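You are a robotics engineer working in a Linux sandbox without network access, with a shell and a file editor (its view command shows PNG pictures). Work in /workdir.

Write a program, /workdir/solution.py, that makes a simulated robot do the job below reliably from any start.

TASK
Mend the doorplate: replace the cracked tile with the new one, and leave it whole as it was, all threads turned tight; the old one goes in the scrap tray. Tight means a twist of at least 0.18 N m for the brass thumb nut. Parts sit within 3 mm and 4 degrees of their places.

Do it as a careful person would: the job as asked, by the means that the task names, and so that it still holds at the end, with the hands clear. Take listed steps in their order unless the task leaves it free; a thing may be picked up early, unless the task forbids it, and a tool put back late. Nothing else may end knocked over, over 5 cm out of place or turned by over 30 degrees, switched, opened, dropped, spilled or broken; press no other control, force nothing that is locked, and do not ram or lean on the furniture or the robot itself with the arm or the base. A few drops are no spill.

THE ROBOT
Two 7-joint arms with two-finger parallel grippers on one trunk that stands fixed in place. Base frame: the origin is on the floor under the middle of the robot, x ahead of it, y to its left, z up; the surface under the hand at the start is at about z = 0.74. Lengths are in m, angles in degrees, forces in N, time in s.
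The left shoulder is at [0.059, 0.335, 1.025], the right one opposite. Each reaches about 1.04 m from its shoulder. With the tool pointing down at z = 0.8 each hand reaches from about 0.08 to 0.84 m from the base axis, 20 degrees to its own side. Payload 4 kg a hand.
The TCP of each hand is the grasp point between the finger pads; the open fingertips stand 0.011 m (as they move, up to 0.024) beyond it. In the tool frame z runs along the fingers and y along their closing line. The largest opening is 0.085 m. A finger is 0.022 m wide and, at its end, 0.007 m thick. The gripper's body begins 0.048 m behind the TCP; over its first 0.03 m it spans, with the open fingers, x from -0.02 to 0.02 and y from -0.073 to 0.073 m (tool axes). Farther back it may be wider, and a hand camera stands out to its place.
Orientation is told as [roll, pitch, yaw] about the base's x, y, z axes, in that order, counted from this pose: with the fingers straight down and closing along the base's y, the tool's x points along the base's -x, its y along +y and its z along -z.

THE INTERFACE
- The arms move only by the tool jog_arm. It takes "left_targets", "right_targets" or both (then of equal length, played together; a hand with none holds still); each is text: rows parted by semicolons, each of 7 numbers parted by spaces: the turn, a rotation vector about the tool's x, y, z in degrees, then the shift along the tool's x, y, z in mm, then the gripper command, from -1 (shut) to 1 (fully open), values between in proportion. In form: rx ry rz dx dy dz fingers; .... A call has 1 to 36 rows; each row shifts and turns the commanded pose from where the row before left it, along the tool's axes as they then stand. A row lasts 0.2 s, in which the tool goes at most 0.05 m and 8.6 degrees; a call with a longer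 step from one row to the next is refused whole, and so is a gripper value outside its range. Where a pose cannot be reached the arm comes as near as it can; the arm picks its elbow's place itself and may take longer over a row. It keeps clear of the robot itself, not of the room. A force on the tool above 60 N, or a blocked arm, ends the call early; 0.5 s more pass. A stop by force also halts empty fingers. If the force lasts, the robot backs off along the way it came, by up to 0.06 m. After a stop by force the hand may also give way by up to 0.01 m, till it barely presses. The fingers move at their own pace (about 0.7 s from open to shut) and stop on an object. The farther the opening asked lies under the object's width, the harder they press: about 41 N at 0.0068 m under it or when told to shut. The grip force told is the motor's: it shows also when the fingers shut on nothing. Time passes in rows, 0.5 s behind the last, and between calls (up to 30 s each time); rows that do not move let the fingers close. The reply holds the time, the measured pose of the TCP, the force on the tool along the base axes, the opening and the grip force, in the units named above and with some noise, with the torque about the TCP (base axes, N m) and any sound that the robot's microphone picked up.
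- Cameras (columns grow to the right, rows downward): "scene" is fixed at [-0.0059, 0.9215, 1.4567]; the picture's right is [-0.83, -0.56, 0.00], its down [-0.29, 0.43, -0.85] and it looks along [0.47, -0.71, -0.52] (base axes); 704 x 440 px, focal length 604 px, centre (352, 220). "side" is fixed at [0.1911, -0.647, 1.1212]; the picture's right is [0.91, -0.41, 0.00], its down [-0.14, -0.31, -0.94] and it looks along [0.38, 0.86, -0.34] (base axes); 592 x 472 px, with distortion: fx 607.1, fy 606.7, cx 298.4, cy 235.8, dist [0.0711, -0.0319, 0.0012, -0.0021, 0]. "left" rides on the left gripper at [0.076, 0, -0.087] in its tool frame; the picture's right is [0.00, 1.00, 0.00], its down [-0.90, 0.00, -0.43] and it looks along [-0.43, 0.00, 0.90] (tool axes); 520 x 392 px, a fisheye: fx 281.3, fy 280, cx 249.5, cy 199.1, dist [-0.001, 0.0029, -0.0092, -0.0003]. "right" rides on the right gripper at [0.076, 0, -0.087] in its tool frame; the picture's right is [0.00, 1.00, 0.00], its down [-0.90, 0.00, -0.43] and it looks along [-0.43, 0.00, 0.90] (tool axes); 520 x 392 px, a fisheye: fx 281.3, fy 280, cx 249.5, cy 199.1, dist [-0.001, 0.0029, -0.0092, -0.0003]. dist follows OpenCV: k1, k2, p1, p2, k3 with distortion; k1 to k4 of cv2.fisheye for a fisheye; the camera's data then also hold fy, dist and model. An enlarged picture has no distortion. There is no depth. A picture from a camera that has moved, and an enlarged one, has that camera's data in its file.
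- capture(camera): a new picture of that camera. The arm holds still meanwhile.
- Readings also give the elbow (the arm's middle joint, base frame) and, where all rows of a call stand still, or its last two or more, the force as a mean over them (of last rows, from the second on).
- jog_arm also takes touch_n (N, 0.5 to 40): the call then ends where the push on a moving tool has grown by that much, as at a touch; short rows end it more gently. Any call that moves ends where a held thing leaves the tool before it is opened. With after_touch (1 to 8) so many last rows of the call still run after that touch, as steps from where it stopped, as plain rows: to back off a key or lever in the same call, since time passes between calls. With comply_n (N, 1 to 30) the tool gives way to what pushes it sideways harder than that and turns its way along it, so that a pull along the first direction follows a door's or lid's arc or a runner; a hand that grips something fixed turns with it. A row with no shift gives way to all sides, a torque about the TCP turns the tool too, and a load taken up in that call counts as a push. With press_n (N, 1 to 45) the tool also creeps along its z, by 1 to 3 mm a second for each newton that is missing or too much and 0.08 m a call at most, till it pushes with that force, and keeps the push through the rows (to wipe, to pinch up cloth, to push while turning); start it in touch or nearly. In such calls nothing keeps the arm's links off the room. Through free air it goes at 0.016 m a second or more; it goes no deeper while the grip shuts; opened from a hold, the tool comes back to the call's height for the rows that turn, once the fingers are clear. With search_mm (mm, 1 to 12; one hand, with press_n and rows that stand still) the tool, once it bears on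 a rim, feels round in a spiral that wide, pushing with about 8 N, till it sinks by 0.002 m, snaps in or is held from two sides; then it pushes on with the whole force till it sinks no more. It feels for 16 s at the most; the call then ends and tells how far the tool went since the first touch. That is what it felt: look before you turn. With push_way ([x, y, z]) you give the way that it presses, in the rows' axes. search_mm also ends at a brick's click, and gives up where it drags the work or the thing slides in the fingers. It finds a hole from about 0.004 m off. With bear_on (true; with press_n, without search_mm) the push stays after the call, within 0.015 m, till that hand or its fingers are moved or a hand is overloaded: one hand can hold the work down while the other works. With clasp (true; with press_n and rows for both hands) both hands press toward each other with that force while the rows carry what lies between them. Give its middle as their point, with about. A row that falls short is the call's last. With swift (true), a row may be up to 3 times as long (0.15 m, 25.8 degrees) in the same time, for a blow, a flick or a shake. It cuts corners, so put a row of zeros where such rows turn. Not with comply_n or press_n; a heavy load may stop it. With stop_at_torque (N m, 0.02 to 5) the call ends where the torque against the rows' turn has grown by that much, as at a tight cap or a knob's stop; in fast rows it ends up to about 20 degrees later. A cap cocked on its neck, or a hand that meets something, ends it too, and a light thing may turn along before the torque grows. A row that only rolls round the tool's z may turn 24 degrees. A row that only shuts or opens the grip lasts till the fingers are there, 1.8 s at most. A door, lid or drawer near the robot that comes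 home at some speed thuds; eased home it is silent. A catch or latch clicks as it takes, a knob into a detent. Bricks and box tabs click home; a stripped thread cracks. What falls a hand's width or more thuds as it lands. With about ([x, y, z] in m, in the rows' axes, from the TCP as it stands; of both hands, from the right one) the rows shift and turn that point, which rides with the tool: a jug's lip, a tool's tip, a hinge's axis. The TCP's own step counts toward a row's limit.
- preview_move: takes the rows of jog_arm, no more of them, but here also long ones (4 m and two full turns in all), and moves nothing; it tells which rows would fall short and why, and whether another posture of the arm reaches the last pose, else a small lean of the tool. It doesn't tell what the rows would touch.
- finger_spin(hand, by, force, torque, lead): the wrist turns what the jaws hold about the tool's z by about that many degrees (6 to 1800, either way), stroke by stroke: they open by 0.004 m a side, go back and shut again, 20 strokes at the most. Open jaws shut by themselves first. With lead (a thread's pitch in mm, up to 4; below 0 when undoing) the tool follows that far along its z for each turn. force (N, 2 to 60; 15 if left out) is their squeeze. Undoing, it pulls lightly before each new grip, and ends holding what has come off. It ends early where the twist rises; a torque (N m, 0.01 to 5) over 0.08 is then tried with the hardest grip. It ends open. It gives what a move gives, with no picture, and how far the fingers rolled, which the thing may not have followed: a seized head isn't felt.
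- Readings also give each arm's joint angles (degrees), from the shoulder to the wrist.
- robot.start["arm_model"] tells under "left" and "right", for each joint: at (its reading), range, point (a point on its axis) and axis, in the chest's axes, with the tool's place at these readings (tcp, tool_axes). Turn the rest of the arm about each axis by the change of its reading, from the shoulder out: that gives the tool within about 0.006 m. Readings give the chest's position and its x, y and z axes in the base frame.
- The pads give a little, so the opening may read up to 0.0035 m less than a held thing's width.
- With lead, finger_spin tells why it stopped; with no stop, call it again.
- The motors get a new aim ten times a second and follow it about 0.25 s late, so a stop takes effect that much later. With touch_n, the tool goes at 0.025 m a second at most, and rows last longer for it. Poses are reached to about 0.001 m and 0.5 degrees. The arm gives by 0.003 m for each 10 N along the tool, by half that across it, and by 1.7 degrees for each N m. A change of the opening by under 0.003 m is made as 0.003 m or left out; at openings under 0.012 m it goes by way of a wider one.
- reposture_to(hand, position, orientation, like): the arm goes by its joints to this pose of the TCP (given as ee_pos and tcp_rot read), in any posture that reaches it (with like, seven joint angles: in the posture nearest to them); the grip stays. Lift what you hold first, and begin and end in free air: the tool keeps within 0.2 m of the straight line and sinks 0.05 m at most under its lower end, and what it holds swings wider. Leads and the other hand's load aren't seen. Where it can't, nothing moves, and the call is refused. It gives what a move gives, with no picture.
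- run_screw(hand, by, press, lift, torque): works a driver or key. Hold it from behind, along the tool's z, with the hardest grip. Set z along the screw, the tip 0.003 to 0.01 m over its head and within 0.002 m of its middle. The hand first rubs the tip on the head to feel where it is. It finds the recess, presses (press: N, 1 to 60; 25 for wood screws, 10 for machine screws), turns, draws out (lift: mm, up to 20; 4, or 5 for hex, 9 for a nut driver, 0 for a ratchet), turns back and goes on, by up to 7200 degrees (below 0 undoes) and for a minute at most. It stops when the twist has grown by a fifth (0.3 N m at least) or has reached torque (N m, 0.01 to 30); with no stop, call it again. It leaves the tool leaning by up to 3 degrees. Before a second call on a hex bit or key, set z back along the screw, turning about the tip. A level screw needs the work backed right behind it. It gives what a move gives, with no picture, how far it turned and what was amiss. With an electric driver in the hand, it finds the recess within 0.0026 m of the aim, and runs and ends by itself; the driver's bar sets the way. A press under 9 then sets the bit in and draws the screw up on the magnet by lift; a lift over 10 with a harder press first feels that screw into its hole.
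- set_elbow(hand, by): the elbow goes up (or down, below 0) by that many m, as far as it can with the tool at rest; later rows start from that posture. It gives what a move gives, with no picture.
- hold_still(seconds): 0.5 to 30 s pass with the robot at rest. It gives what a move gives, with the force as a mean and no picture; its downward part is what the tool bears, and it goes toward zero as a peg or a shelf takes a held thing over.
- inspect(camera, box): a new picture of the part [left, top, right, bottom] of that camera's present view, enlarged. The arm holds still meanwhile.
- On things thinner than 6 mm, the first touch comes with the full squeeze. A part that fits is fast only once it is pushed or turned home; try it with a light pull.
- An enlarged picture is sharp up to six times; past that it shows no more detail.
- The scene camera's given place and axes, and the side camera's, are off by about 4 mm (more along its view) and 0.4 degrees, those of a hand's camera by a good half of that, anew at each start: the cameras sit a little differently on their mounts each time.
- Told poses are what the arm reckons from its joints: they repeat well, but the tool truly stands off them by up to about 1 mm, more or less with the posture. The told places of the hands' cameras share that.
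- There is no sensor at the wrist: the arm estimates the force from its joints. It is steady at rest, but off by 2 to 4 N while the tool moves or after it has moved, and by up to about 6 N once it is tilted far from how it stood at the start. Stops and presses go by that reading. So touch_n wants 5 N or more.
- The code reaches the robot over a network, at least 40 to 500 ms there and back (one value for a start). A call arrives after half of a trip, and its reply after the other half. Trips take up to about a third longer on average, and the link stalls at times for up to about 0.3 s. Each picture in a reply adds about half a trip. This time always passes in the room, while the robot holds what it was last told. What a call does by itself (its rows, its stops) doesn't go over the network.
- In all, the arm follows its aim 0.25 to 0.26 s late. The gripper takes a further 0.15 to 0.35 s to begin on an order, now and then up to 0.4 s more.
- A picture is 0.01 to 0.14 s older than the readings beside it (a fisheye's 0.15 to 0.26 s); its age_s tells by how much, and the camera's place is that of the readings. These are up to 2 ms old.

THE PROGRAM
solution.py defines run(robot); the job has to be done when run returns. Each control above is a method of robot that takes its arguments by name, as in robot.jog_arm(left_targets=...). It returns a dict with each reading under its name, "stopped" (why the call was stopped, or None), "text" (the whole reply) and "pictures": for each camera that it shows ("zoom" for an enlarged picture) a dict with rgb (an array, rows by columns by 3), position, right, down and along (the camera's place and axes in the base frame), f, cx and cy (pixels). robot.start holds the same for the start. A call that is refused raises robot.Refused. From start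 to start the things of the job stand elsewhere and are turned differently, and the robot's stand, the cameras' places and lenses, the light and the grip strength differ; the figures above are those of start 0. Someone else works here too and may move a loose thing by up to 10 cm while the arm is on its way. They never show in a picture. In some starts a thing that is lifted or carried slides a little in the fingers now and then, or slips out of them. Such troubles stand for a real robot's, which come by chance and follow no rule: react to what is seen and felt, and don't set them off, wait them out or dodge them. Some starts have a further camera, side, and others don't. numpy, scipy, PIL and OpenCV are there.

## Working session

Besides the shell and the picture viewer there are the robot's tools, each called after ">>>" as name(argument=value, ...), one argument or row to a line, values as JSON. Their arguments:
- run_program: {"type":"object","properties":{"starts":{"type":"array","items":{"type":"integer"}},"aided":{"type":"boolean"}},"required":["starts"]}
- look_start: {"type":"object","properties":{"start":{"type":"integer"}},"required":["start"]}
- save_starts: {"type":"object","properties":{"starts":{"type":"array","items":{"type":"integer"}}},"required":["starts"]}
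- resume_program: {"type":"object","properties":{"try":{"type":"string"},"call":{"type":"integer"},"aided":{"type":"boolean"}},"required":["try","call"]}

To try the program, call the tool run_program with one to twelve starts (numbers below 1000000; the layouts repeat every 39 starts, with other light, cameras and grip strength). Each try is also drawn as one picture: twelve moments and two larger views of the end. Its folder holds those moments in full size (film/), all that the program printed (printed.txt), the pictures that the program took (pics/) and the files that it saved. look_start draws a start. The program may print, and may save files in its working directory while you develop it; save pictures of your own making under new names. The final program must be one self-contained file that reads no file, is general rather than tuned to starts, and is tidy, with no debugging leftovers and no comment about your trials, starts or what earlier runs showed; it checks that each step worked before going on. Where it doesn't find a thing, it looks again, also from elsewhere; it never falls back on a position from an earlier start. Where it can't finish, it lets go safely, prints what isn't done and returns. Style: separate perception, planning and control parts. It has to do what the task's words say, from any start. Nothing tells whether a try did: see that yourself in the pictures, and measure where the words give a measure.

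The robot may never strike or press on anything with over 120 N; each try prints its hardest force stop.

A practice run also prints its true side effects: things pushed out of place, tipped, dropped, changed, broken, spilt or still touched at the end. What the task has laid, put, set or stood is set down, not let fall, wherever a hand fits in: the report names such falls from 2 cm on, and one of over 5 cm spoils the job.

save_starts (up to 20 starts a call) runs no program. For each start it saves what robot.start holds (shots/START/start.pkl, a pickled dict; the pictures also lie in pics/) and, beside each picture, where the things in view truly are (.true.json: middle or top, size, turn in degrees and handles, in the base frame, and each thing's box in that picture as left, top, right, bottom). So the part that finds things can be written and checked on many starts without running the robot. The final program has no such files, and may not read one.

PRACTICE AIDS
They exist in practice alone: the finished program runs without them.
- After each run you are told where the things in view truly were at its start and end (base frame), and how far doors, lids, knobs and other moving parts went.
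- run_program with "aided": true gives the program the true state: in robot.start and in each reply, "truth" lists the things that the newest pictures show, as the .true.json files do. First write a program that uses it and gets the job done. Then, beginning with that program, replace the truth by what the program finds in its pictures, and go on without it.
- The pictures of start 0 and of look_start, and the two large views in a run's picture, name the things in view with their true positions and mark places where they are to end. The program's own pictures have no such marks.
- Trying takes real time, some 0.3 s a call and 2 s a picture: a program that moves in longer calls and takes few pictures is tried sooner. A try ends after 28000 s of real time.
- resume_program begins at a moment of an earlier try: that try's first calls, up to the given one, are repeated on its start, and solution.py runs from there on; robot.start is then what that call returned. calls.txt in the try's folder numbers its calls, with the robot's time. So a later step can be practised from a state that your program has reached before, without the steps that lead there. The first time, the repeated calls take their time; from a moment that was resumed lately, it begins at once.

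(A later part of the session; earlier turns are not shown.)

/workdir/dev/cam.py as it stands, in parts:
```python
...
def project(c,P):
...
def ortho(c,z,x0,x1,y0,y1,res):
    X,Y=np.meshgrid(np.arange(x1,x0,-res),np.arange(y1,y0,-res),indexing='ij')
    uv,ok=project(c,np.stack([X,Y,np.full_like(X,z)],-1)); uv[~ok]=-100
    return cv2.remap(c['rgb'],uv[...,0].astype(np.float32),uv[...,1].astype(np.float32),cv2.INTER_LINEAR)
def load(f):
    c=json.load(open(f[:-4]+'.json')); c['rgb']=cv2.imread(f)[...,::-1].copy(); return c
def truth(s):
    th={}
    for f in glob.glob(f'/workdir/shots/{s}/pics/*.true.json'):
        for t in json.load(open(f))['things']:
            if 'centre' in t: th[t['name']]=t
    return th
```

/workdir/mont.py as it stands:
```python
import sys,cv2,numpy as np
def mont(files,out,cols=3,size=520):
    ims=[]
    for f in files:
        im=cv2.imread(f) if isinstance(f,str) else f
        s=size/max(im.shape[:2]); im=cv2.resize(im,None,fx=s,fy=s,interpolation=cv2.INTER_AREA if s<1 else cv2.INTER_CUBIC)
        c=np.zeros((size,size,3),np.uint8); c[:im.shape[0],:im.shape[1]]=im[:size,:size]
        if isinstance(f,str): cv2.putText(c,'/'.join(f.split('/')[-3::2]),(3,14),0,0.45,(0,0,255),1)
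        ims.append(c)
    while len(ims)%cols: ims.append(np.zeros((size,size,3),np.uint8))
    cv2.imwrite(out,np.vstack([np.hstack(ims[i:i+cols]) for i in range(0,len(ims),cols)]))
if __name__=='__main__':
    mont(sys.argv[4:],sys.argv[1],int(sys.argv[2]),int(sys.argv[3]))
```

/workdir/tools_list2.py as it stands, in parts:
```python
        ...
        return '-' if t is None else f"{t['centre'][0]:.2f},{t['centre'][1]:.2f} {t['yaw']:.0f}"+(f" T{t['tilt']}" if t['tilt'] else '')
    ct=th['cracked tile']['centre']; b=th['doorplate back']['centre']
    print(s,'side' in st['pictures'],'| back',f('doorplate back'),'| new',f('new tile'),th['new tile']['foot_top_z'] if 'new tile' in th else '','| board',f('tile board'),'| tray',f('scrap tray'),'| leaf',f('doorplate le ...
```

```bash
cd /workdir && cat > dev/stat.py <<'E'
import sys; sys.path.insert(0,'dev')
from cam import *
SR=np.array([0.059,-0.335]); SL=np.array([0.059,0.335])
ims=[]
for s in range(39):
    T=truth(s); b=T['doorplate back']; c=np.array(b['centre'][:2]); y=np.radians(b['yaw']); u=np.array([np.cos(y),np.sin(y)]); v=np.array([-u[1],u[0]])
    def rel(n):
        if n not in T: return '      --      '
        d=np.array(T[n]['centre'][:2])-c; return '%5.2f %5.2f %4d'%(d@u,d@v,(T[n]['yaw']-b['yaw']+180)%360-180)
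    d=lambda n,S:np.linalg.norm(np.array(T[n]['centre'][:2])-S) if n in T else 0
    print('%2d'%s,'%.2f %5.2f %4d'%(*c,b['yaw']),'R nut %.2f L mid %.2f'%(max(np.linalg.norm(c+k*.091*u-SR) for k in(-1,1)),np.linalg.norm(c-SL)),'| tile R %.2f tilt %2d'%(d('new tile',SR),T['new tile']['tilt'] if 'new tile' in T else -1),rel('new tile'),'| tray R %.2f L %.2f'%(d('scrap tray',SR),d('scrap tray',SL)),rel('scrap tray'),'| leaf',rel('doorplate leaflet'))
    cam=load(f'shots/{s}/pics/000_scene.png'); im=ortho(cam,0.75,0.1,1.1,-0.65,0.55,0.004); cv2.putText(im,str(s),(5,20),0,0.6,(255,255,0),2); ims.append(im)
for k in range(2):
    a=ims[20*k:20*k+20]; a+= [a[0]*0]*(20-len(a)); cv2.imwrite(f'pics/lay{k}.png',np.vstack([np.hstack(a[i*5:i*5+5]) for i in range(4)])[...,::-1])
E
mv dev/stat.py dev/laystat.py; python3 dev/laystat.py
```

```text
 0 0.53  0.01  -91 R nut 0.64 L mid 0.57 | tile R 0.44 tilt 13  0.23 -0.04   71 | tray R 0.80 L 0.50 -0.27  0.03   12 | leaf -0.09  0.26    5
 1 0.71 -0.11  -27 R nut 0.76 L mid 0.79 | tile R 0.90 tilt  0  0.21  0.07 -178 | tray R 0.75 L 0.56 -0.23  0.21  -18 | leaf       --      
 2 0.44 -0.08  -70 R nut 0.49 L mid 0.56 | tile R 0.44 tilt  0  0.28 -0.04  -83 | tray R 0.72 L 0.49 -0.24  0.18  -10 | leaf  0.04  0.33  -28
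 3 0.38 -0.07  -93 R nut 0.48 L mid 0.52 | tile R 0.47 tilt 14  0.18  0.15   68 | tray R 0.71 L 0.50 -0.28  0.14   19 | leaf -0.06  0.40    9
 4 0.57 -0.12  -95 R nut 0.61 L mid 0.69 | tile R 0.50 tilt  0  0.26  0.01   56 | tray R 0.74 L 0.56 -0.29 -0.00   -1 | leaf       --      
 5 0.55 -0.12 -114 R nut 0.61 L mid 0.67 | tile R 0.48 tilt 12  0.24  0.10   37 | tray R 0.73 L 0.56 -0.27 -0.07   28 | leaf -0.13  0.19   26
 6 0.45 -0.03 -120 R nut 0.58 L mid 0.53 | tile R 0.49 tilt  0  0.18  0.22  -66 | tray R 0.77 L 0.51 -0.30 -0.04   23 | leaf -0.22  0.23   24
 7 0.57 -0.07  -99 R nut 0.64 L mid 0.65 | tile R 0.59 tilt  0  0.30  0.13  -16 | tray R 0.76 L 0.54 -0.28 -0.03    3 | leaf       --      
 8 0.57 -0.00  -92 R nut 0.66 L mid 0.61 | tile R 0.61 tilt 14  0.20  0.09  143 | tray R 0.83 L 0.58 -0.27  0.06    8 | leaf -0.05  0.31   -1
 9 0.38 -0.02  -87 R nut 0.52 L mid 0.48 | tile R 0.51 tilt  0  0.29  0.17   37 | tray R 0.77 L 0.48 -0.27  0.17  -26 | leaf -0.04  0.41    4
10 0.44 -0.16 -100 R nut 0.47 L mid 0.62 | tile R 0.56 tilt  0  0.19  0.22  -68 | tray R 0.73 L 0.59 -0.33  0.12    4 | leaf       --      
11 0.42 -0.08 -101 R nut 0.51 L mid 0.55 | tile R 0.53 tilt  0  0.25  0.22 -163 | tray R 0.72 L 0.53 -0.28  0.09   -2 | leaf -0.13  0.33    5
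12 0.54  0.04  -76 R nut 0.66 L mid 0.56 | tile R 0.54 tilt  0  0.30 -0.02  -64 | tray R 0.85 L 0.55 -0.25  0.13    2 | leaf  0.03  0.26  -12
13 0.52 -0.08 -113 R nut 0.60 L mid 0.62 | tile R 0.43 tilt  0  0.23  0.06  110 | tray R 0.72 L 0.52 -0.26 -0.07   42 | leaf -0.15  0.18   24
14 0.53 -0.07 -106 R nut 0.61 L mid 0.62 | tile R 0.52 tilt  0  0.22  0.11   52 | tray R 0.76 L 0.56 -0.27 -0.01   17 | leaf -0.13  0.26   23
15 0.56 -0.12 -104 R nut 0.60 L mid 0.67 | tile R 0.49 tilt  0  0.24  0.05  -80 | tray R 0.73 L 0.55 -0.29 -0.04   16 | leaf -0.13  0.24   13
16 0.58 -0.01  -79 R nut 0.65 L mid 0.62 | tile R 0.52 tilt  0  0.28 -0.06  -68 | tray R 0.79 L 0.56 -0.23  0.07  -14 | leaf -0.02  0.23   -7
17 0.54  0.04 -134 R nut 0.70 L mid 0.57 | tile R 0.58 tilt  0  0.13  0.23 -150 | tray R 0.89 L 0.61 -0.28 -0.10   53 | leaf -0.25  0.20   48
18 0.58 -0.13  -96 R nut 0.61 L mid 0.70 | tile R 0.51 tilt 10  0.23  0.01  -43 | tray R 0.75 L 0.62 -0.27  0.04   -8 | leaf -0.11  0.30   16
19 0.67 -0.11  -70 R nut 0.66 L mid 0.76 | tile R 0.64 tilt  0  0.28 -0.08    5 | tray R 0.81 L 0.67 -0.24  0.12  -51 | leaf       --      
20 0.59 -0.12 -108 R nut 0.64 L mid 0.70 | tile R 0.53 tilt  0  0.27  0.08 -163 | tray R 0.77 L 0.64 -0.27 -0.01   14 | leaf -0.17  0.25   24
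21 0.40 -0.08  -81 R nut 0.47 L mid 0.54 | tile R 0.42 tilt 15  0.27  0.04  114 | tray R 0.71 L 0.51 -0.24  0.19   -3 | leaf -0.02  0.36  -12
22 0.55 -0.02  -89 R nut 0.63 L mid 0.61 | tile R 0.42 tilt 13  0.28 -0.08  178 | tray R 0.77 L 0.49 -0.29  0.00  -17 | leaf -0.06  0.22  -10
23 0.46 -0.15 -129 R nut 0.52 L mid 0.63 | tile R 0.44 tilt 14  0.21  0.21 -100 | tray R 0.65 L 0.55 -0.25 -0.08   48 | leaf -0.23  0.22   29
24 0.72 -0.08  -50 R nut 0.74 L mid 0.78 | tile R 0.85 tilt  0  0.20  0.06  171 | tray R 0.74 L 0.55 -0.29  0.07   33 | leaf       --      
25 0.65 -0.11  -45 R nut 0.68 L mid 0.74 | tile R 0.91 tilt  0  0.31  0.13 -172 | tray R 0.73 L 0.56 -0.23  0.15   -4 | leaf       --      
26 0.59 -0.01  -97 R nut 0.68 L mid 0.63 | tile R 0.57 tilt  0  0.28  0.08  -75 | tray R 0.81 L 0.53 -0.28 -0.03   22 | leaf -0.08  0.25   -1
27 0.65 -0.11  -57 R nut 0.66 L mid 0.74 | tile R 0.89 tilt  0  0.24  0.19  -61 | tray R 0.75 L 0.55 -0.28  0.11   31 | leaf       --      
28 0.56 -0.09  -89 R nut 0.60 L mid 0.66 | tile R 0.43 tilt 13  0.25 -0.08  -30 | tray R 0.72 L 0.52 -0.28  0.01    8 | leaf -0.07  0.20    4
29 0.48 -0.01 -101 R nut 0.61 L mid 0.55 | tile R 0.44 tilt  0  0.27  0.07  100 | tray R 0.77 L 0.49 -0.27  0.01   10 | leaf -0.10  0.25   18
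30 0.69 -0.15  -45 R nut 0.71 L mid 0.80 | tile R 0.88 tilt 15  0.17  0.15  148 | tray R 0.76 L 0.55 -0.32  0.18   -2 | leaf -0.07  0.35    0
31 0.48 -0.17  -84 R nut 0.48 L mid 0.65 | tile R 0.43 tilt 15  0.23 -0.02  -17 | tray R 0.66 L 0.57 -0.24  0.12  -24 | leaf  0.00  0.29   -7
32 0.53 -0.09 -132 R nut 0.61 L mid 0.63 | tile R 0.54 tilt  0  0.16  0.24  -80 | tray R 0.73 L 0.56 -0.23 -0.12   49 | leaf       --      
33 0.53 -0.01  -95 R nut 0.63 L mid 0.59 | tile R 0.51 tilt  0  0.24  0.05  135 | tray R 0.78 L 0.53 -0.26  0.03  -11 | leaf -0.02  0.27    3
34 0.54 -0.11 -108 R nut 0.60 L mid 0.66 | tile R 0.47 tilt 18  0.22  0.05  -94 | tray R 0.74 L 0.56 -0.29 -0.04   26 | leaf -0.12  0.23   24
35 0.50 -0.06 -115 R nut 0.59 L mid 0.59 | tile R 0.41 tilt  0  0.23  0.08   59 | tray R 0.71 L 0.51 -0.25 -0.06   18 | leaf -0.19  0.24   27
36 0.48 -0.08  -85 R nut 0.54 L mid 0.59 | tile R 0.45 tilt  0  0.23  0.00  127 | tray R 0.70 L 0.50 -0.25  0.07   -6 | leaf -0.04  0.26   -4
37 0.47  0.05 -129 R nut 0.65 L mid 0.50 | tile R 0.49 tilt  0  0.15  0.21   63 | tray R 0.81 L 0.50 -0.26 -0.09   49 | leaf -0.23  0.22   28
38 0.53 -0.04  -53 R nut 0.57 L mid 0.60 | tile R 0.52 tilt 19  0.23 -0.12 -130 | tray R 0.84 L 0.60 -0.16  0.28  -48 | leaf  0.14  0.34  -29
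```

View /workdir/pics/lay0.png

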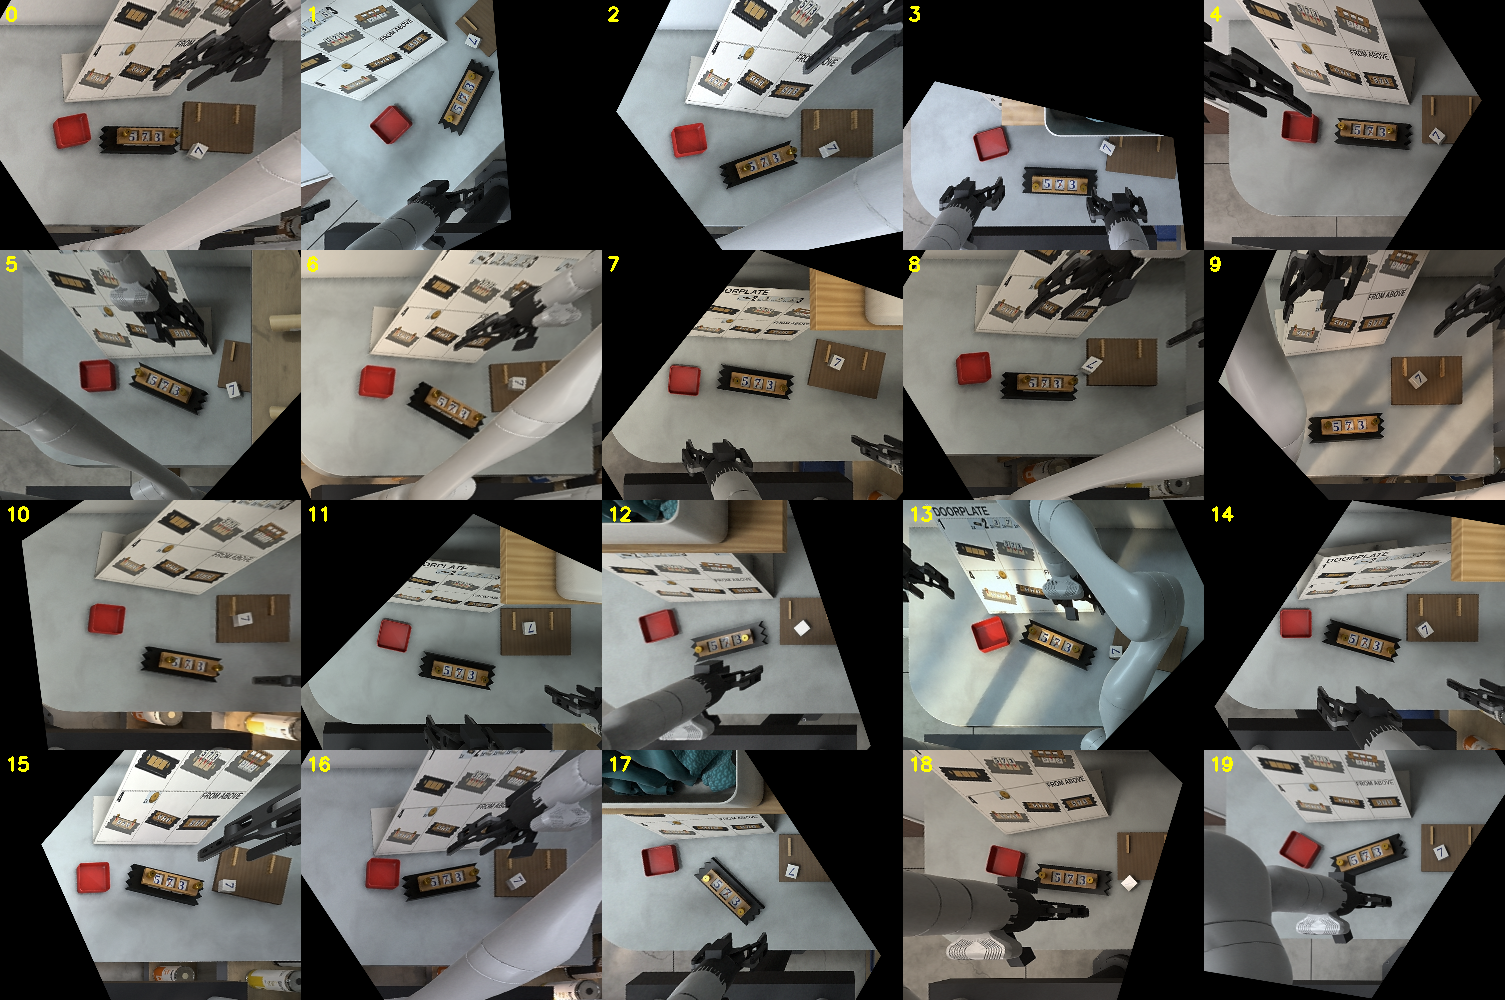

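View /workdir/pics/lay1.png

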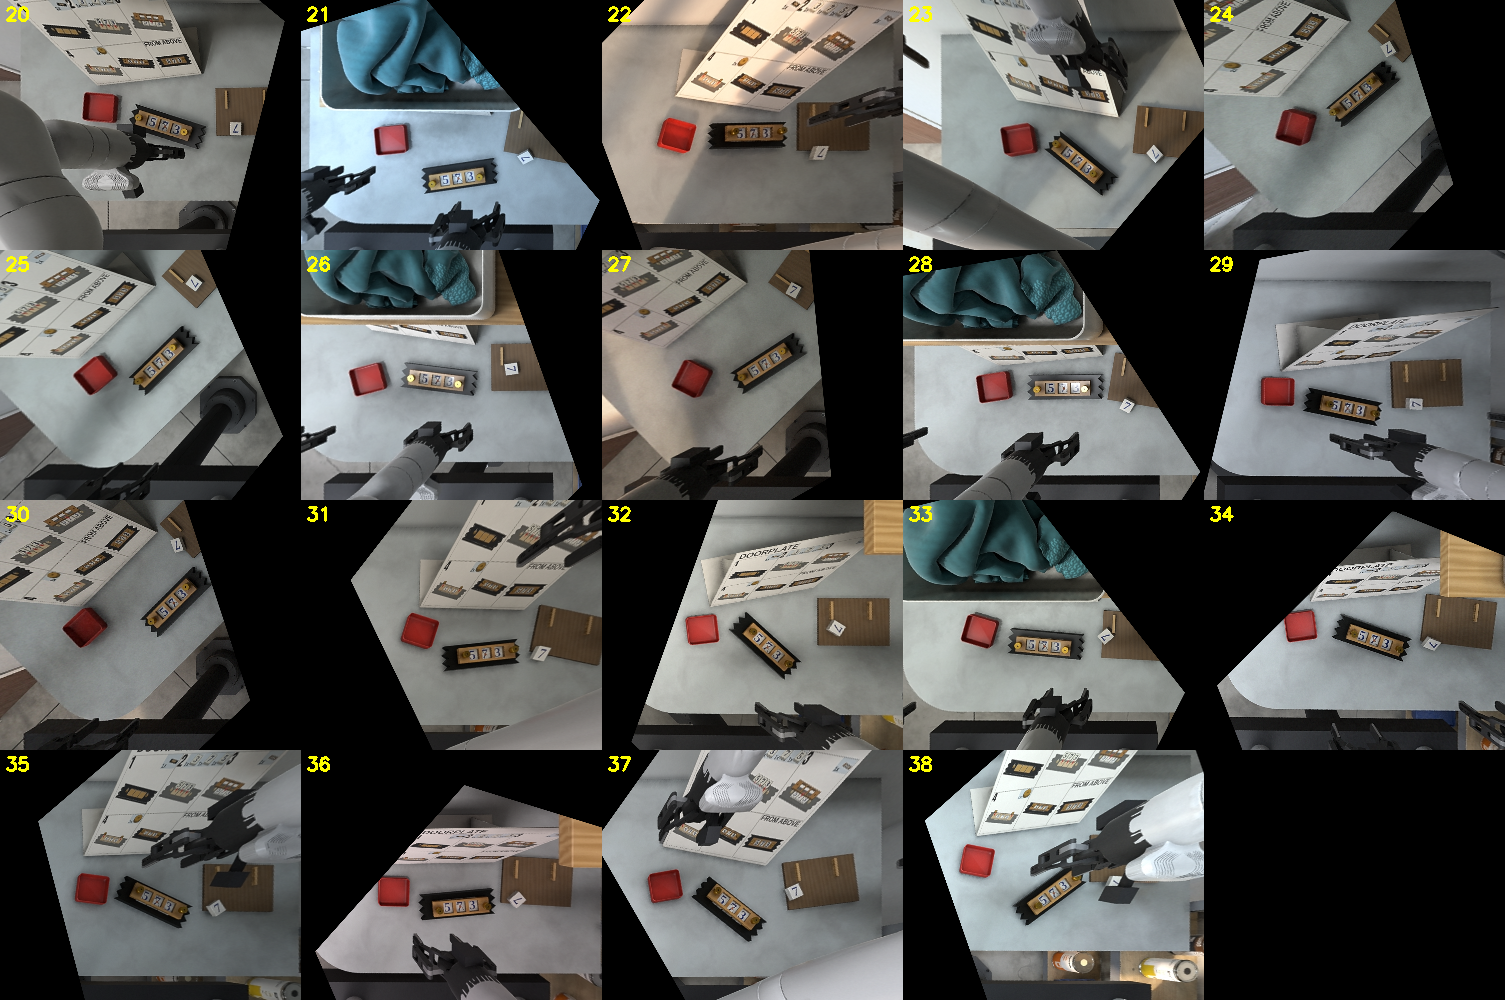

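```bash
cd /workdir && python3 - <<'E'
import sys; sys.path.insert(0,'dev')
from cam import *
out=[]
for s in range(39):
    T=truth(s)
    if 'doorplate leaflet' not in T: continue
    b=T['doorplate back']; c=np.array(b['centre'][:2]); y=np.radians(b['yaw']); u=np.array([np.cos(y),np.sin(y)])
    l=T['doorplate leaflet']; ly=np.radians(l['yaw']); lu=np.array([np.cos(ly),np.sin(ly)]); lv=np.array([-lu[1],lu[0]]); lc=np.array(l['centre'][:2])
    def dist(p):
        d=p-lc; return np.hypot(max(abs(d@lu)-.21,0),max(abs(d@lv)-.0965,0))
    out.append((round(min(dist(c+k*.091*u) for k in(-1,1)),3),s,round(dist(np.array(T['new tile']['centre'][:2])),3) if 'new tile' in T else None,round(dist(np.array(T['scrap tray']['centre'][:2])),3)))
for o in sorted(out)[:14]: print(o)
print(sorted(o[2] for o in out if o[2])[:5],sorted(o[3] for o in out)[:5])
E
python3 mont.py pics/m.png 3 520 shots/13/pics/000_side.png shots/28/pics/000_side.png shots/5/pics/000_side.png shots/29/pics/000_scene.png shots/13/pics/000_scene.png shots/18/pics/000_scene.png
```

```text
(np.float64(0.093), 5, np.float64(0.173), np.float64(0.082))
(np.float64(0.097), 13, np.float64(0.19), np.float64(0.091))
(np.float64(0.1), 22, np.float64(0.222), np.float64(0.161))
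(np.float64(0.102), 28, np.float64(0.219), np.float64(0.085))
(np.float64(0.116), 16, np.float64(0.192), np.float64(0.081))
(np.float64(0.127), 34, np.float64(0.21), np.float64(0.101))
(np.float64(0.138), 29, np.float64(0.205), np.float64(0.08))
(np.float64(0.145), 15, np.float64(0.201), np.float64(0.144))
(np.float64(0.148), 12, np.float64(0.168), np.float64(0.1))
(np.float64(0.153), 17, np.float64(0.169), np.float64(0.085))
(np.float64(0.153), 26, np.float64(0.175), np.float64(0.194))
(np.float64(0.155), 14, np.float64(0.181), np.float64(0.092))
(np.float64(0.157), 36, np.float64(0.166), np.float64(0.108))
(np.float64(0.158), 35, np.float64(0.252), np.float64(0.14))
[np.float64(0.105), np.float64(0.127), np.float64(0.135), np.float64(0.15), np.float64(0.163)] [np.float64(0.08), np.float64(0.081), np.float64(0.081), np.float64(0.082), np.float64(0.085)]
```

View /workdir/pics/m.png

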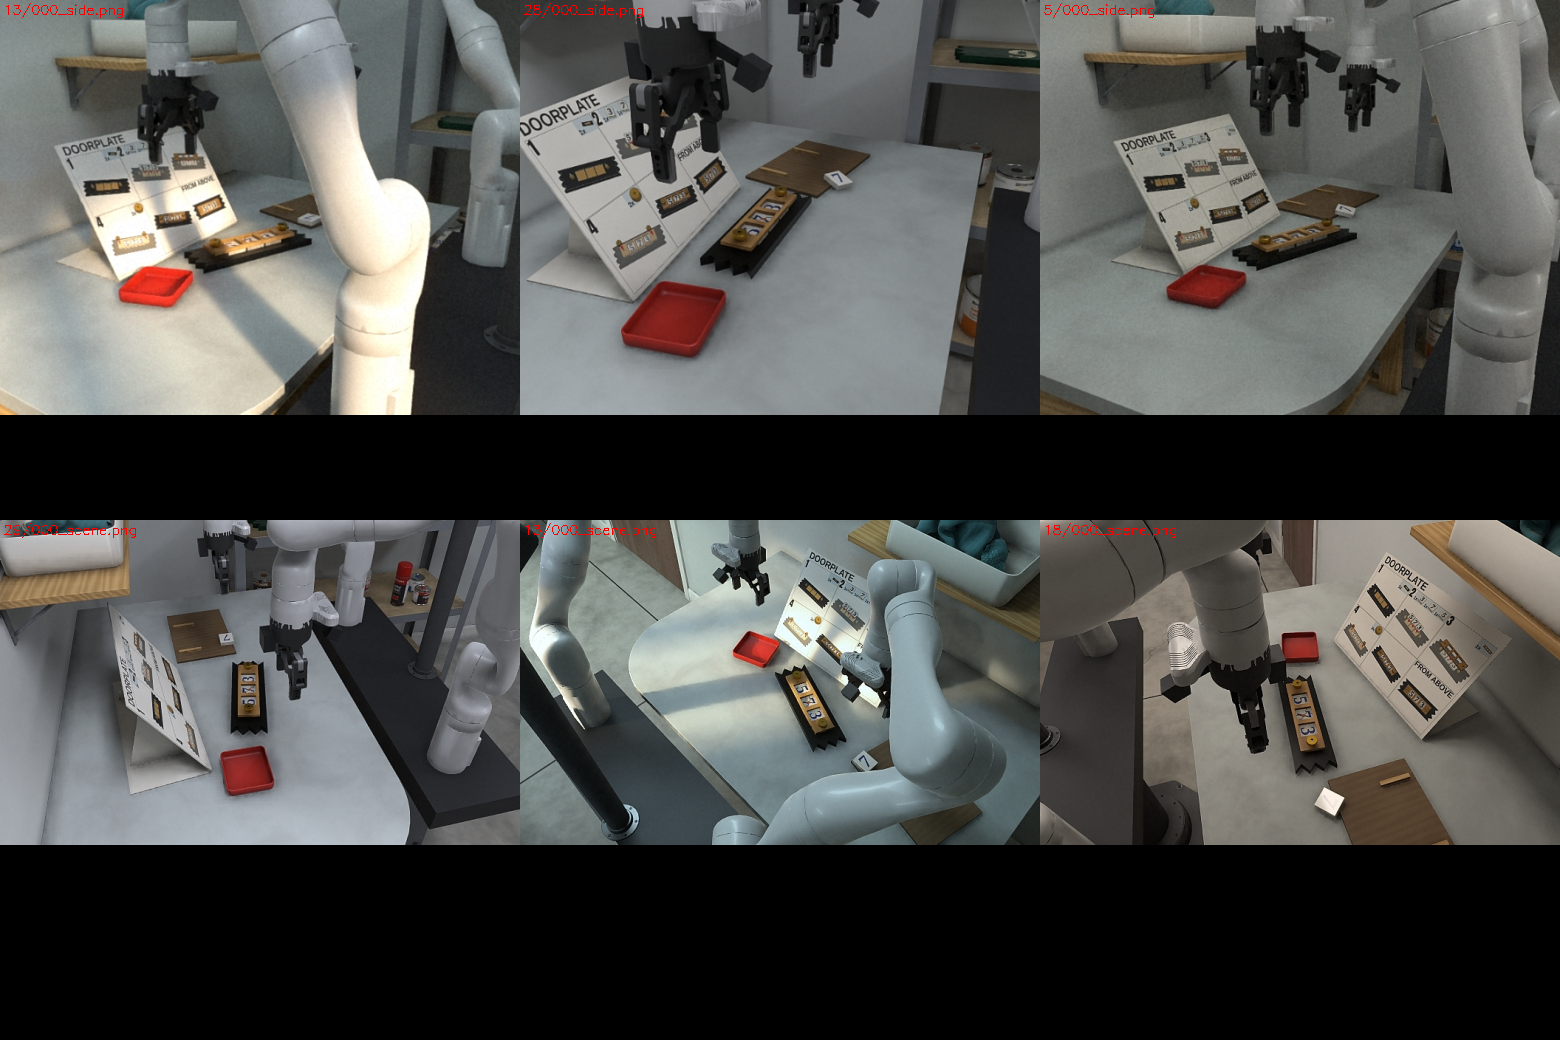

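```bash
cd /workdir && cat > dev/meas1.py <<'E'
import sys; sys.path.insert(0,'dev')
from cam import *
def rect(c,o,yaw,z,a0,a1,b0,b1,res,R=None):
    A,B=np.meshgrid(np.arange(a0,a1,res),np.arange(b1,b0,-res))
    y=np.radians(yaw); P=np.stack([o[0]+A*np.cos(y)-B*np.sin(y),o[1]+A*np.sin(y)+B*np.cos(y),A*0+z],-1)
    uv,ok=project(c,P); return cv2.remap(c['rgb'],uv[...,0].astype('f4'),uv[...,1].astype('f4'),cv2.INTER_CUBIC)
def grid(im,a0,b1,res,step=0.01):
    im=im.copy()
    for a in np.arange(np.ceil(a0/step)*step,a0+im.shape[1]*res,step):
        x=int(round((a-a0)/res)); im[::4,min(x,im.shape[1]-1)]=(0,255,0); cv2.putText(im,'%d'%round(a*1000),(x+2,10),0,.35,(255,0,0))
    for b in np.arange(np.floor(b1/step)*step,b1-im.shape[0]*res,-step):
        y=int(round((b1-b)/res)); im[min(y,im.shape[0]-1),::4]=(0,255,0); cv2.putText(im,'%d'%round(b*1000),(0,y-2),0,.35,(255,0,0))
    return im
if __name__=='__main__':
    d=pickle.load(open('runs/014_start0/data.pkl','rb')); b=d['truth']['doorplate back']; V=[l['pic'] for l in d['log'] if l['tag']=='plate']
    ims=[grid(rect(V[k],b['centre'],b['yaw'],z,-.16,.16,-.055,.055,.0002),-.16,.055,.0002) for k,z in ((0,.756),(2,.773))]
    cv2.imwrite('pics/m.png',np.vstack(ims)[...,::-1])
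E
python3 dev/meas1.py; ls runs/008_start0/pics | grep png | tr '\n' ' '; ls runs/007_start0/pics | grep png | tr '\n' ' '
```

```text
139_zoom.png 147_zoom.png 152_zoom.png 153_zoom.png 155_zoom.png 156_zoom.png 164_zoom.png 165_zoom.png 169_zoom.png 170_zoom.png 172_zoom.png 173_zoom.png 176_zoom.png 084_zoom.png 087_zoom.png 088_zoom.png 113_zoom.png 116_zoom.png 137_zoom.png 
```

View /workdir/pics/m.png

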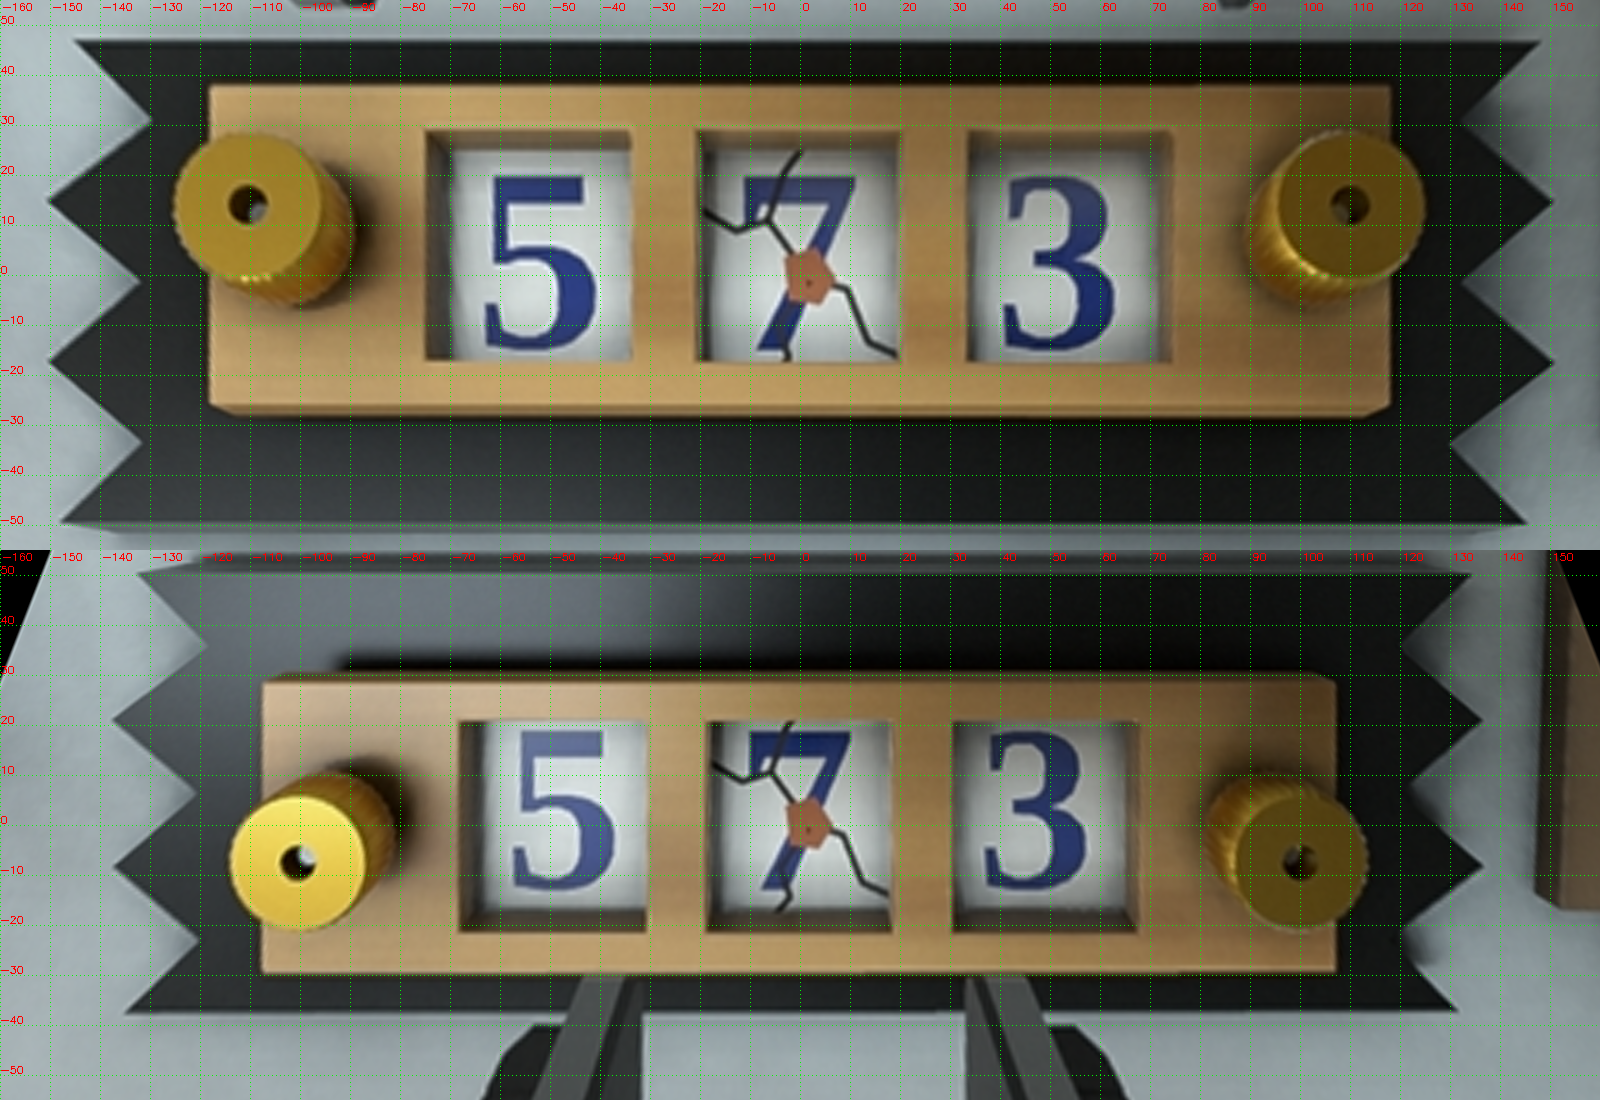

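```bash
cd /workdir && python3 mont.py pics/m.png 3 520 runs/008_start0/pics/{147,152,153,164,165,169,172,176}_zoom.png runs/007_start0/pics/087_zoom.png
```

```text
(no output)
```

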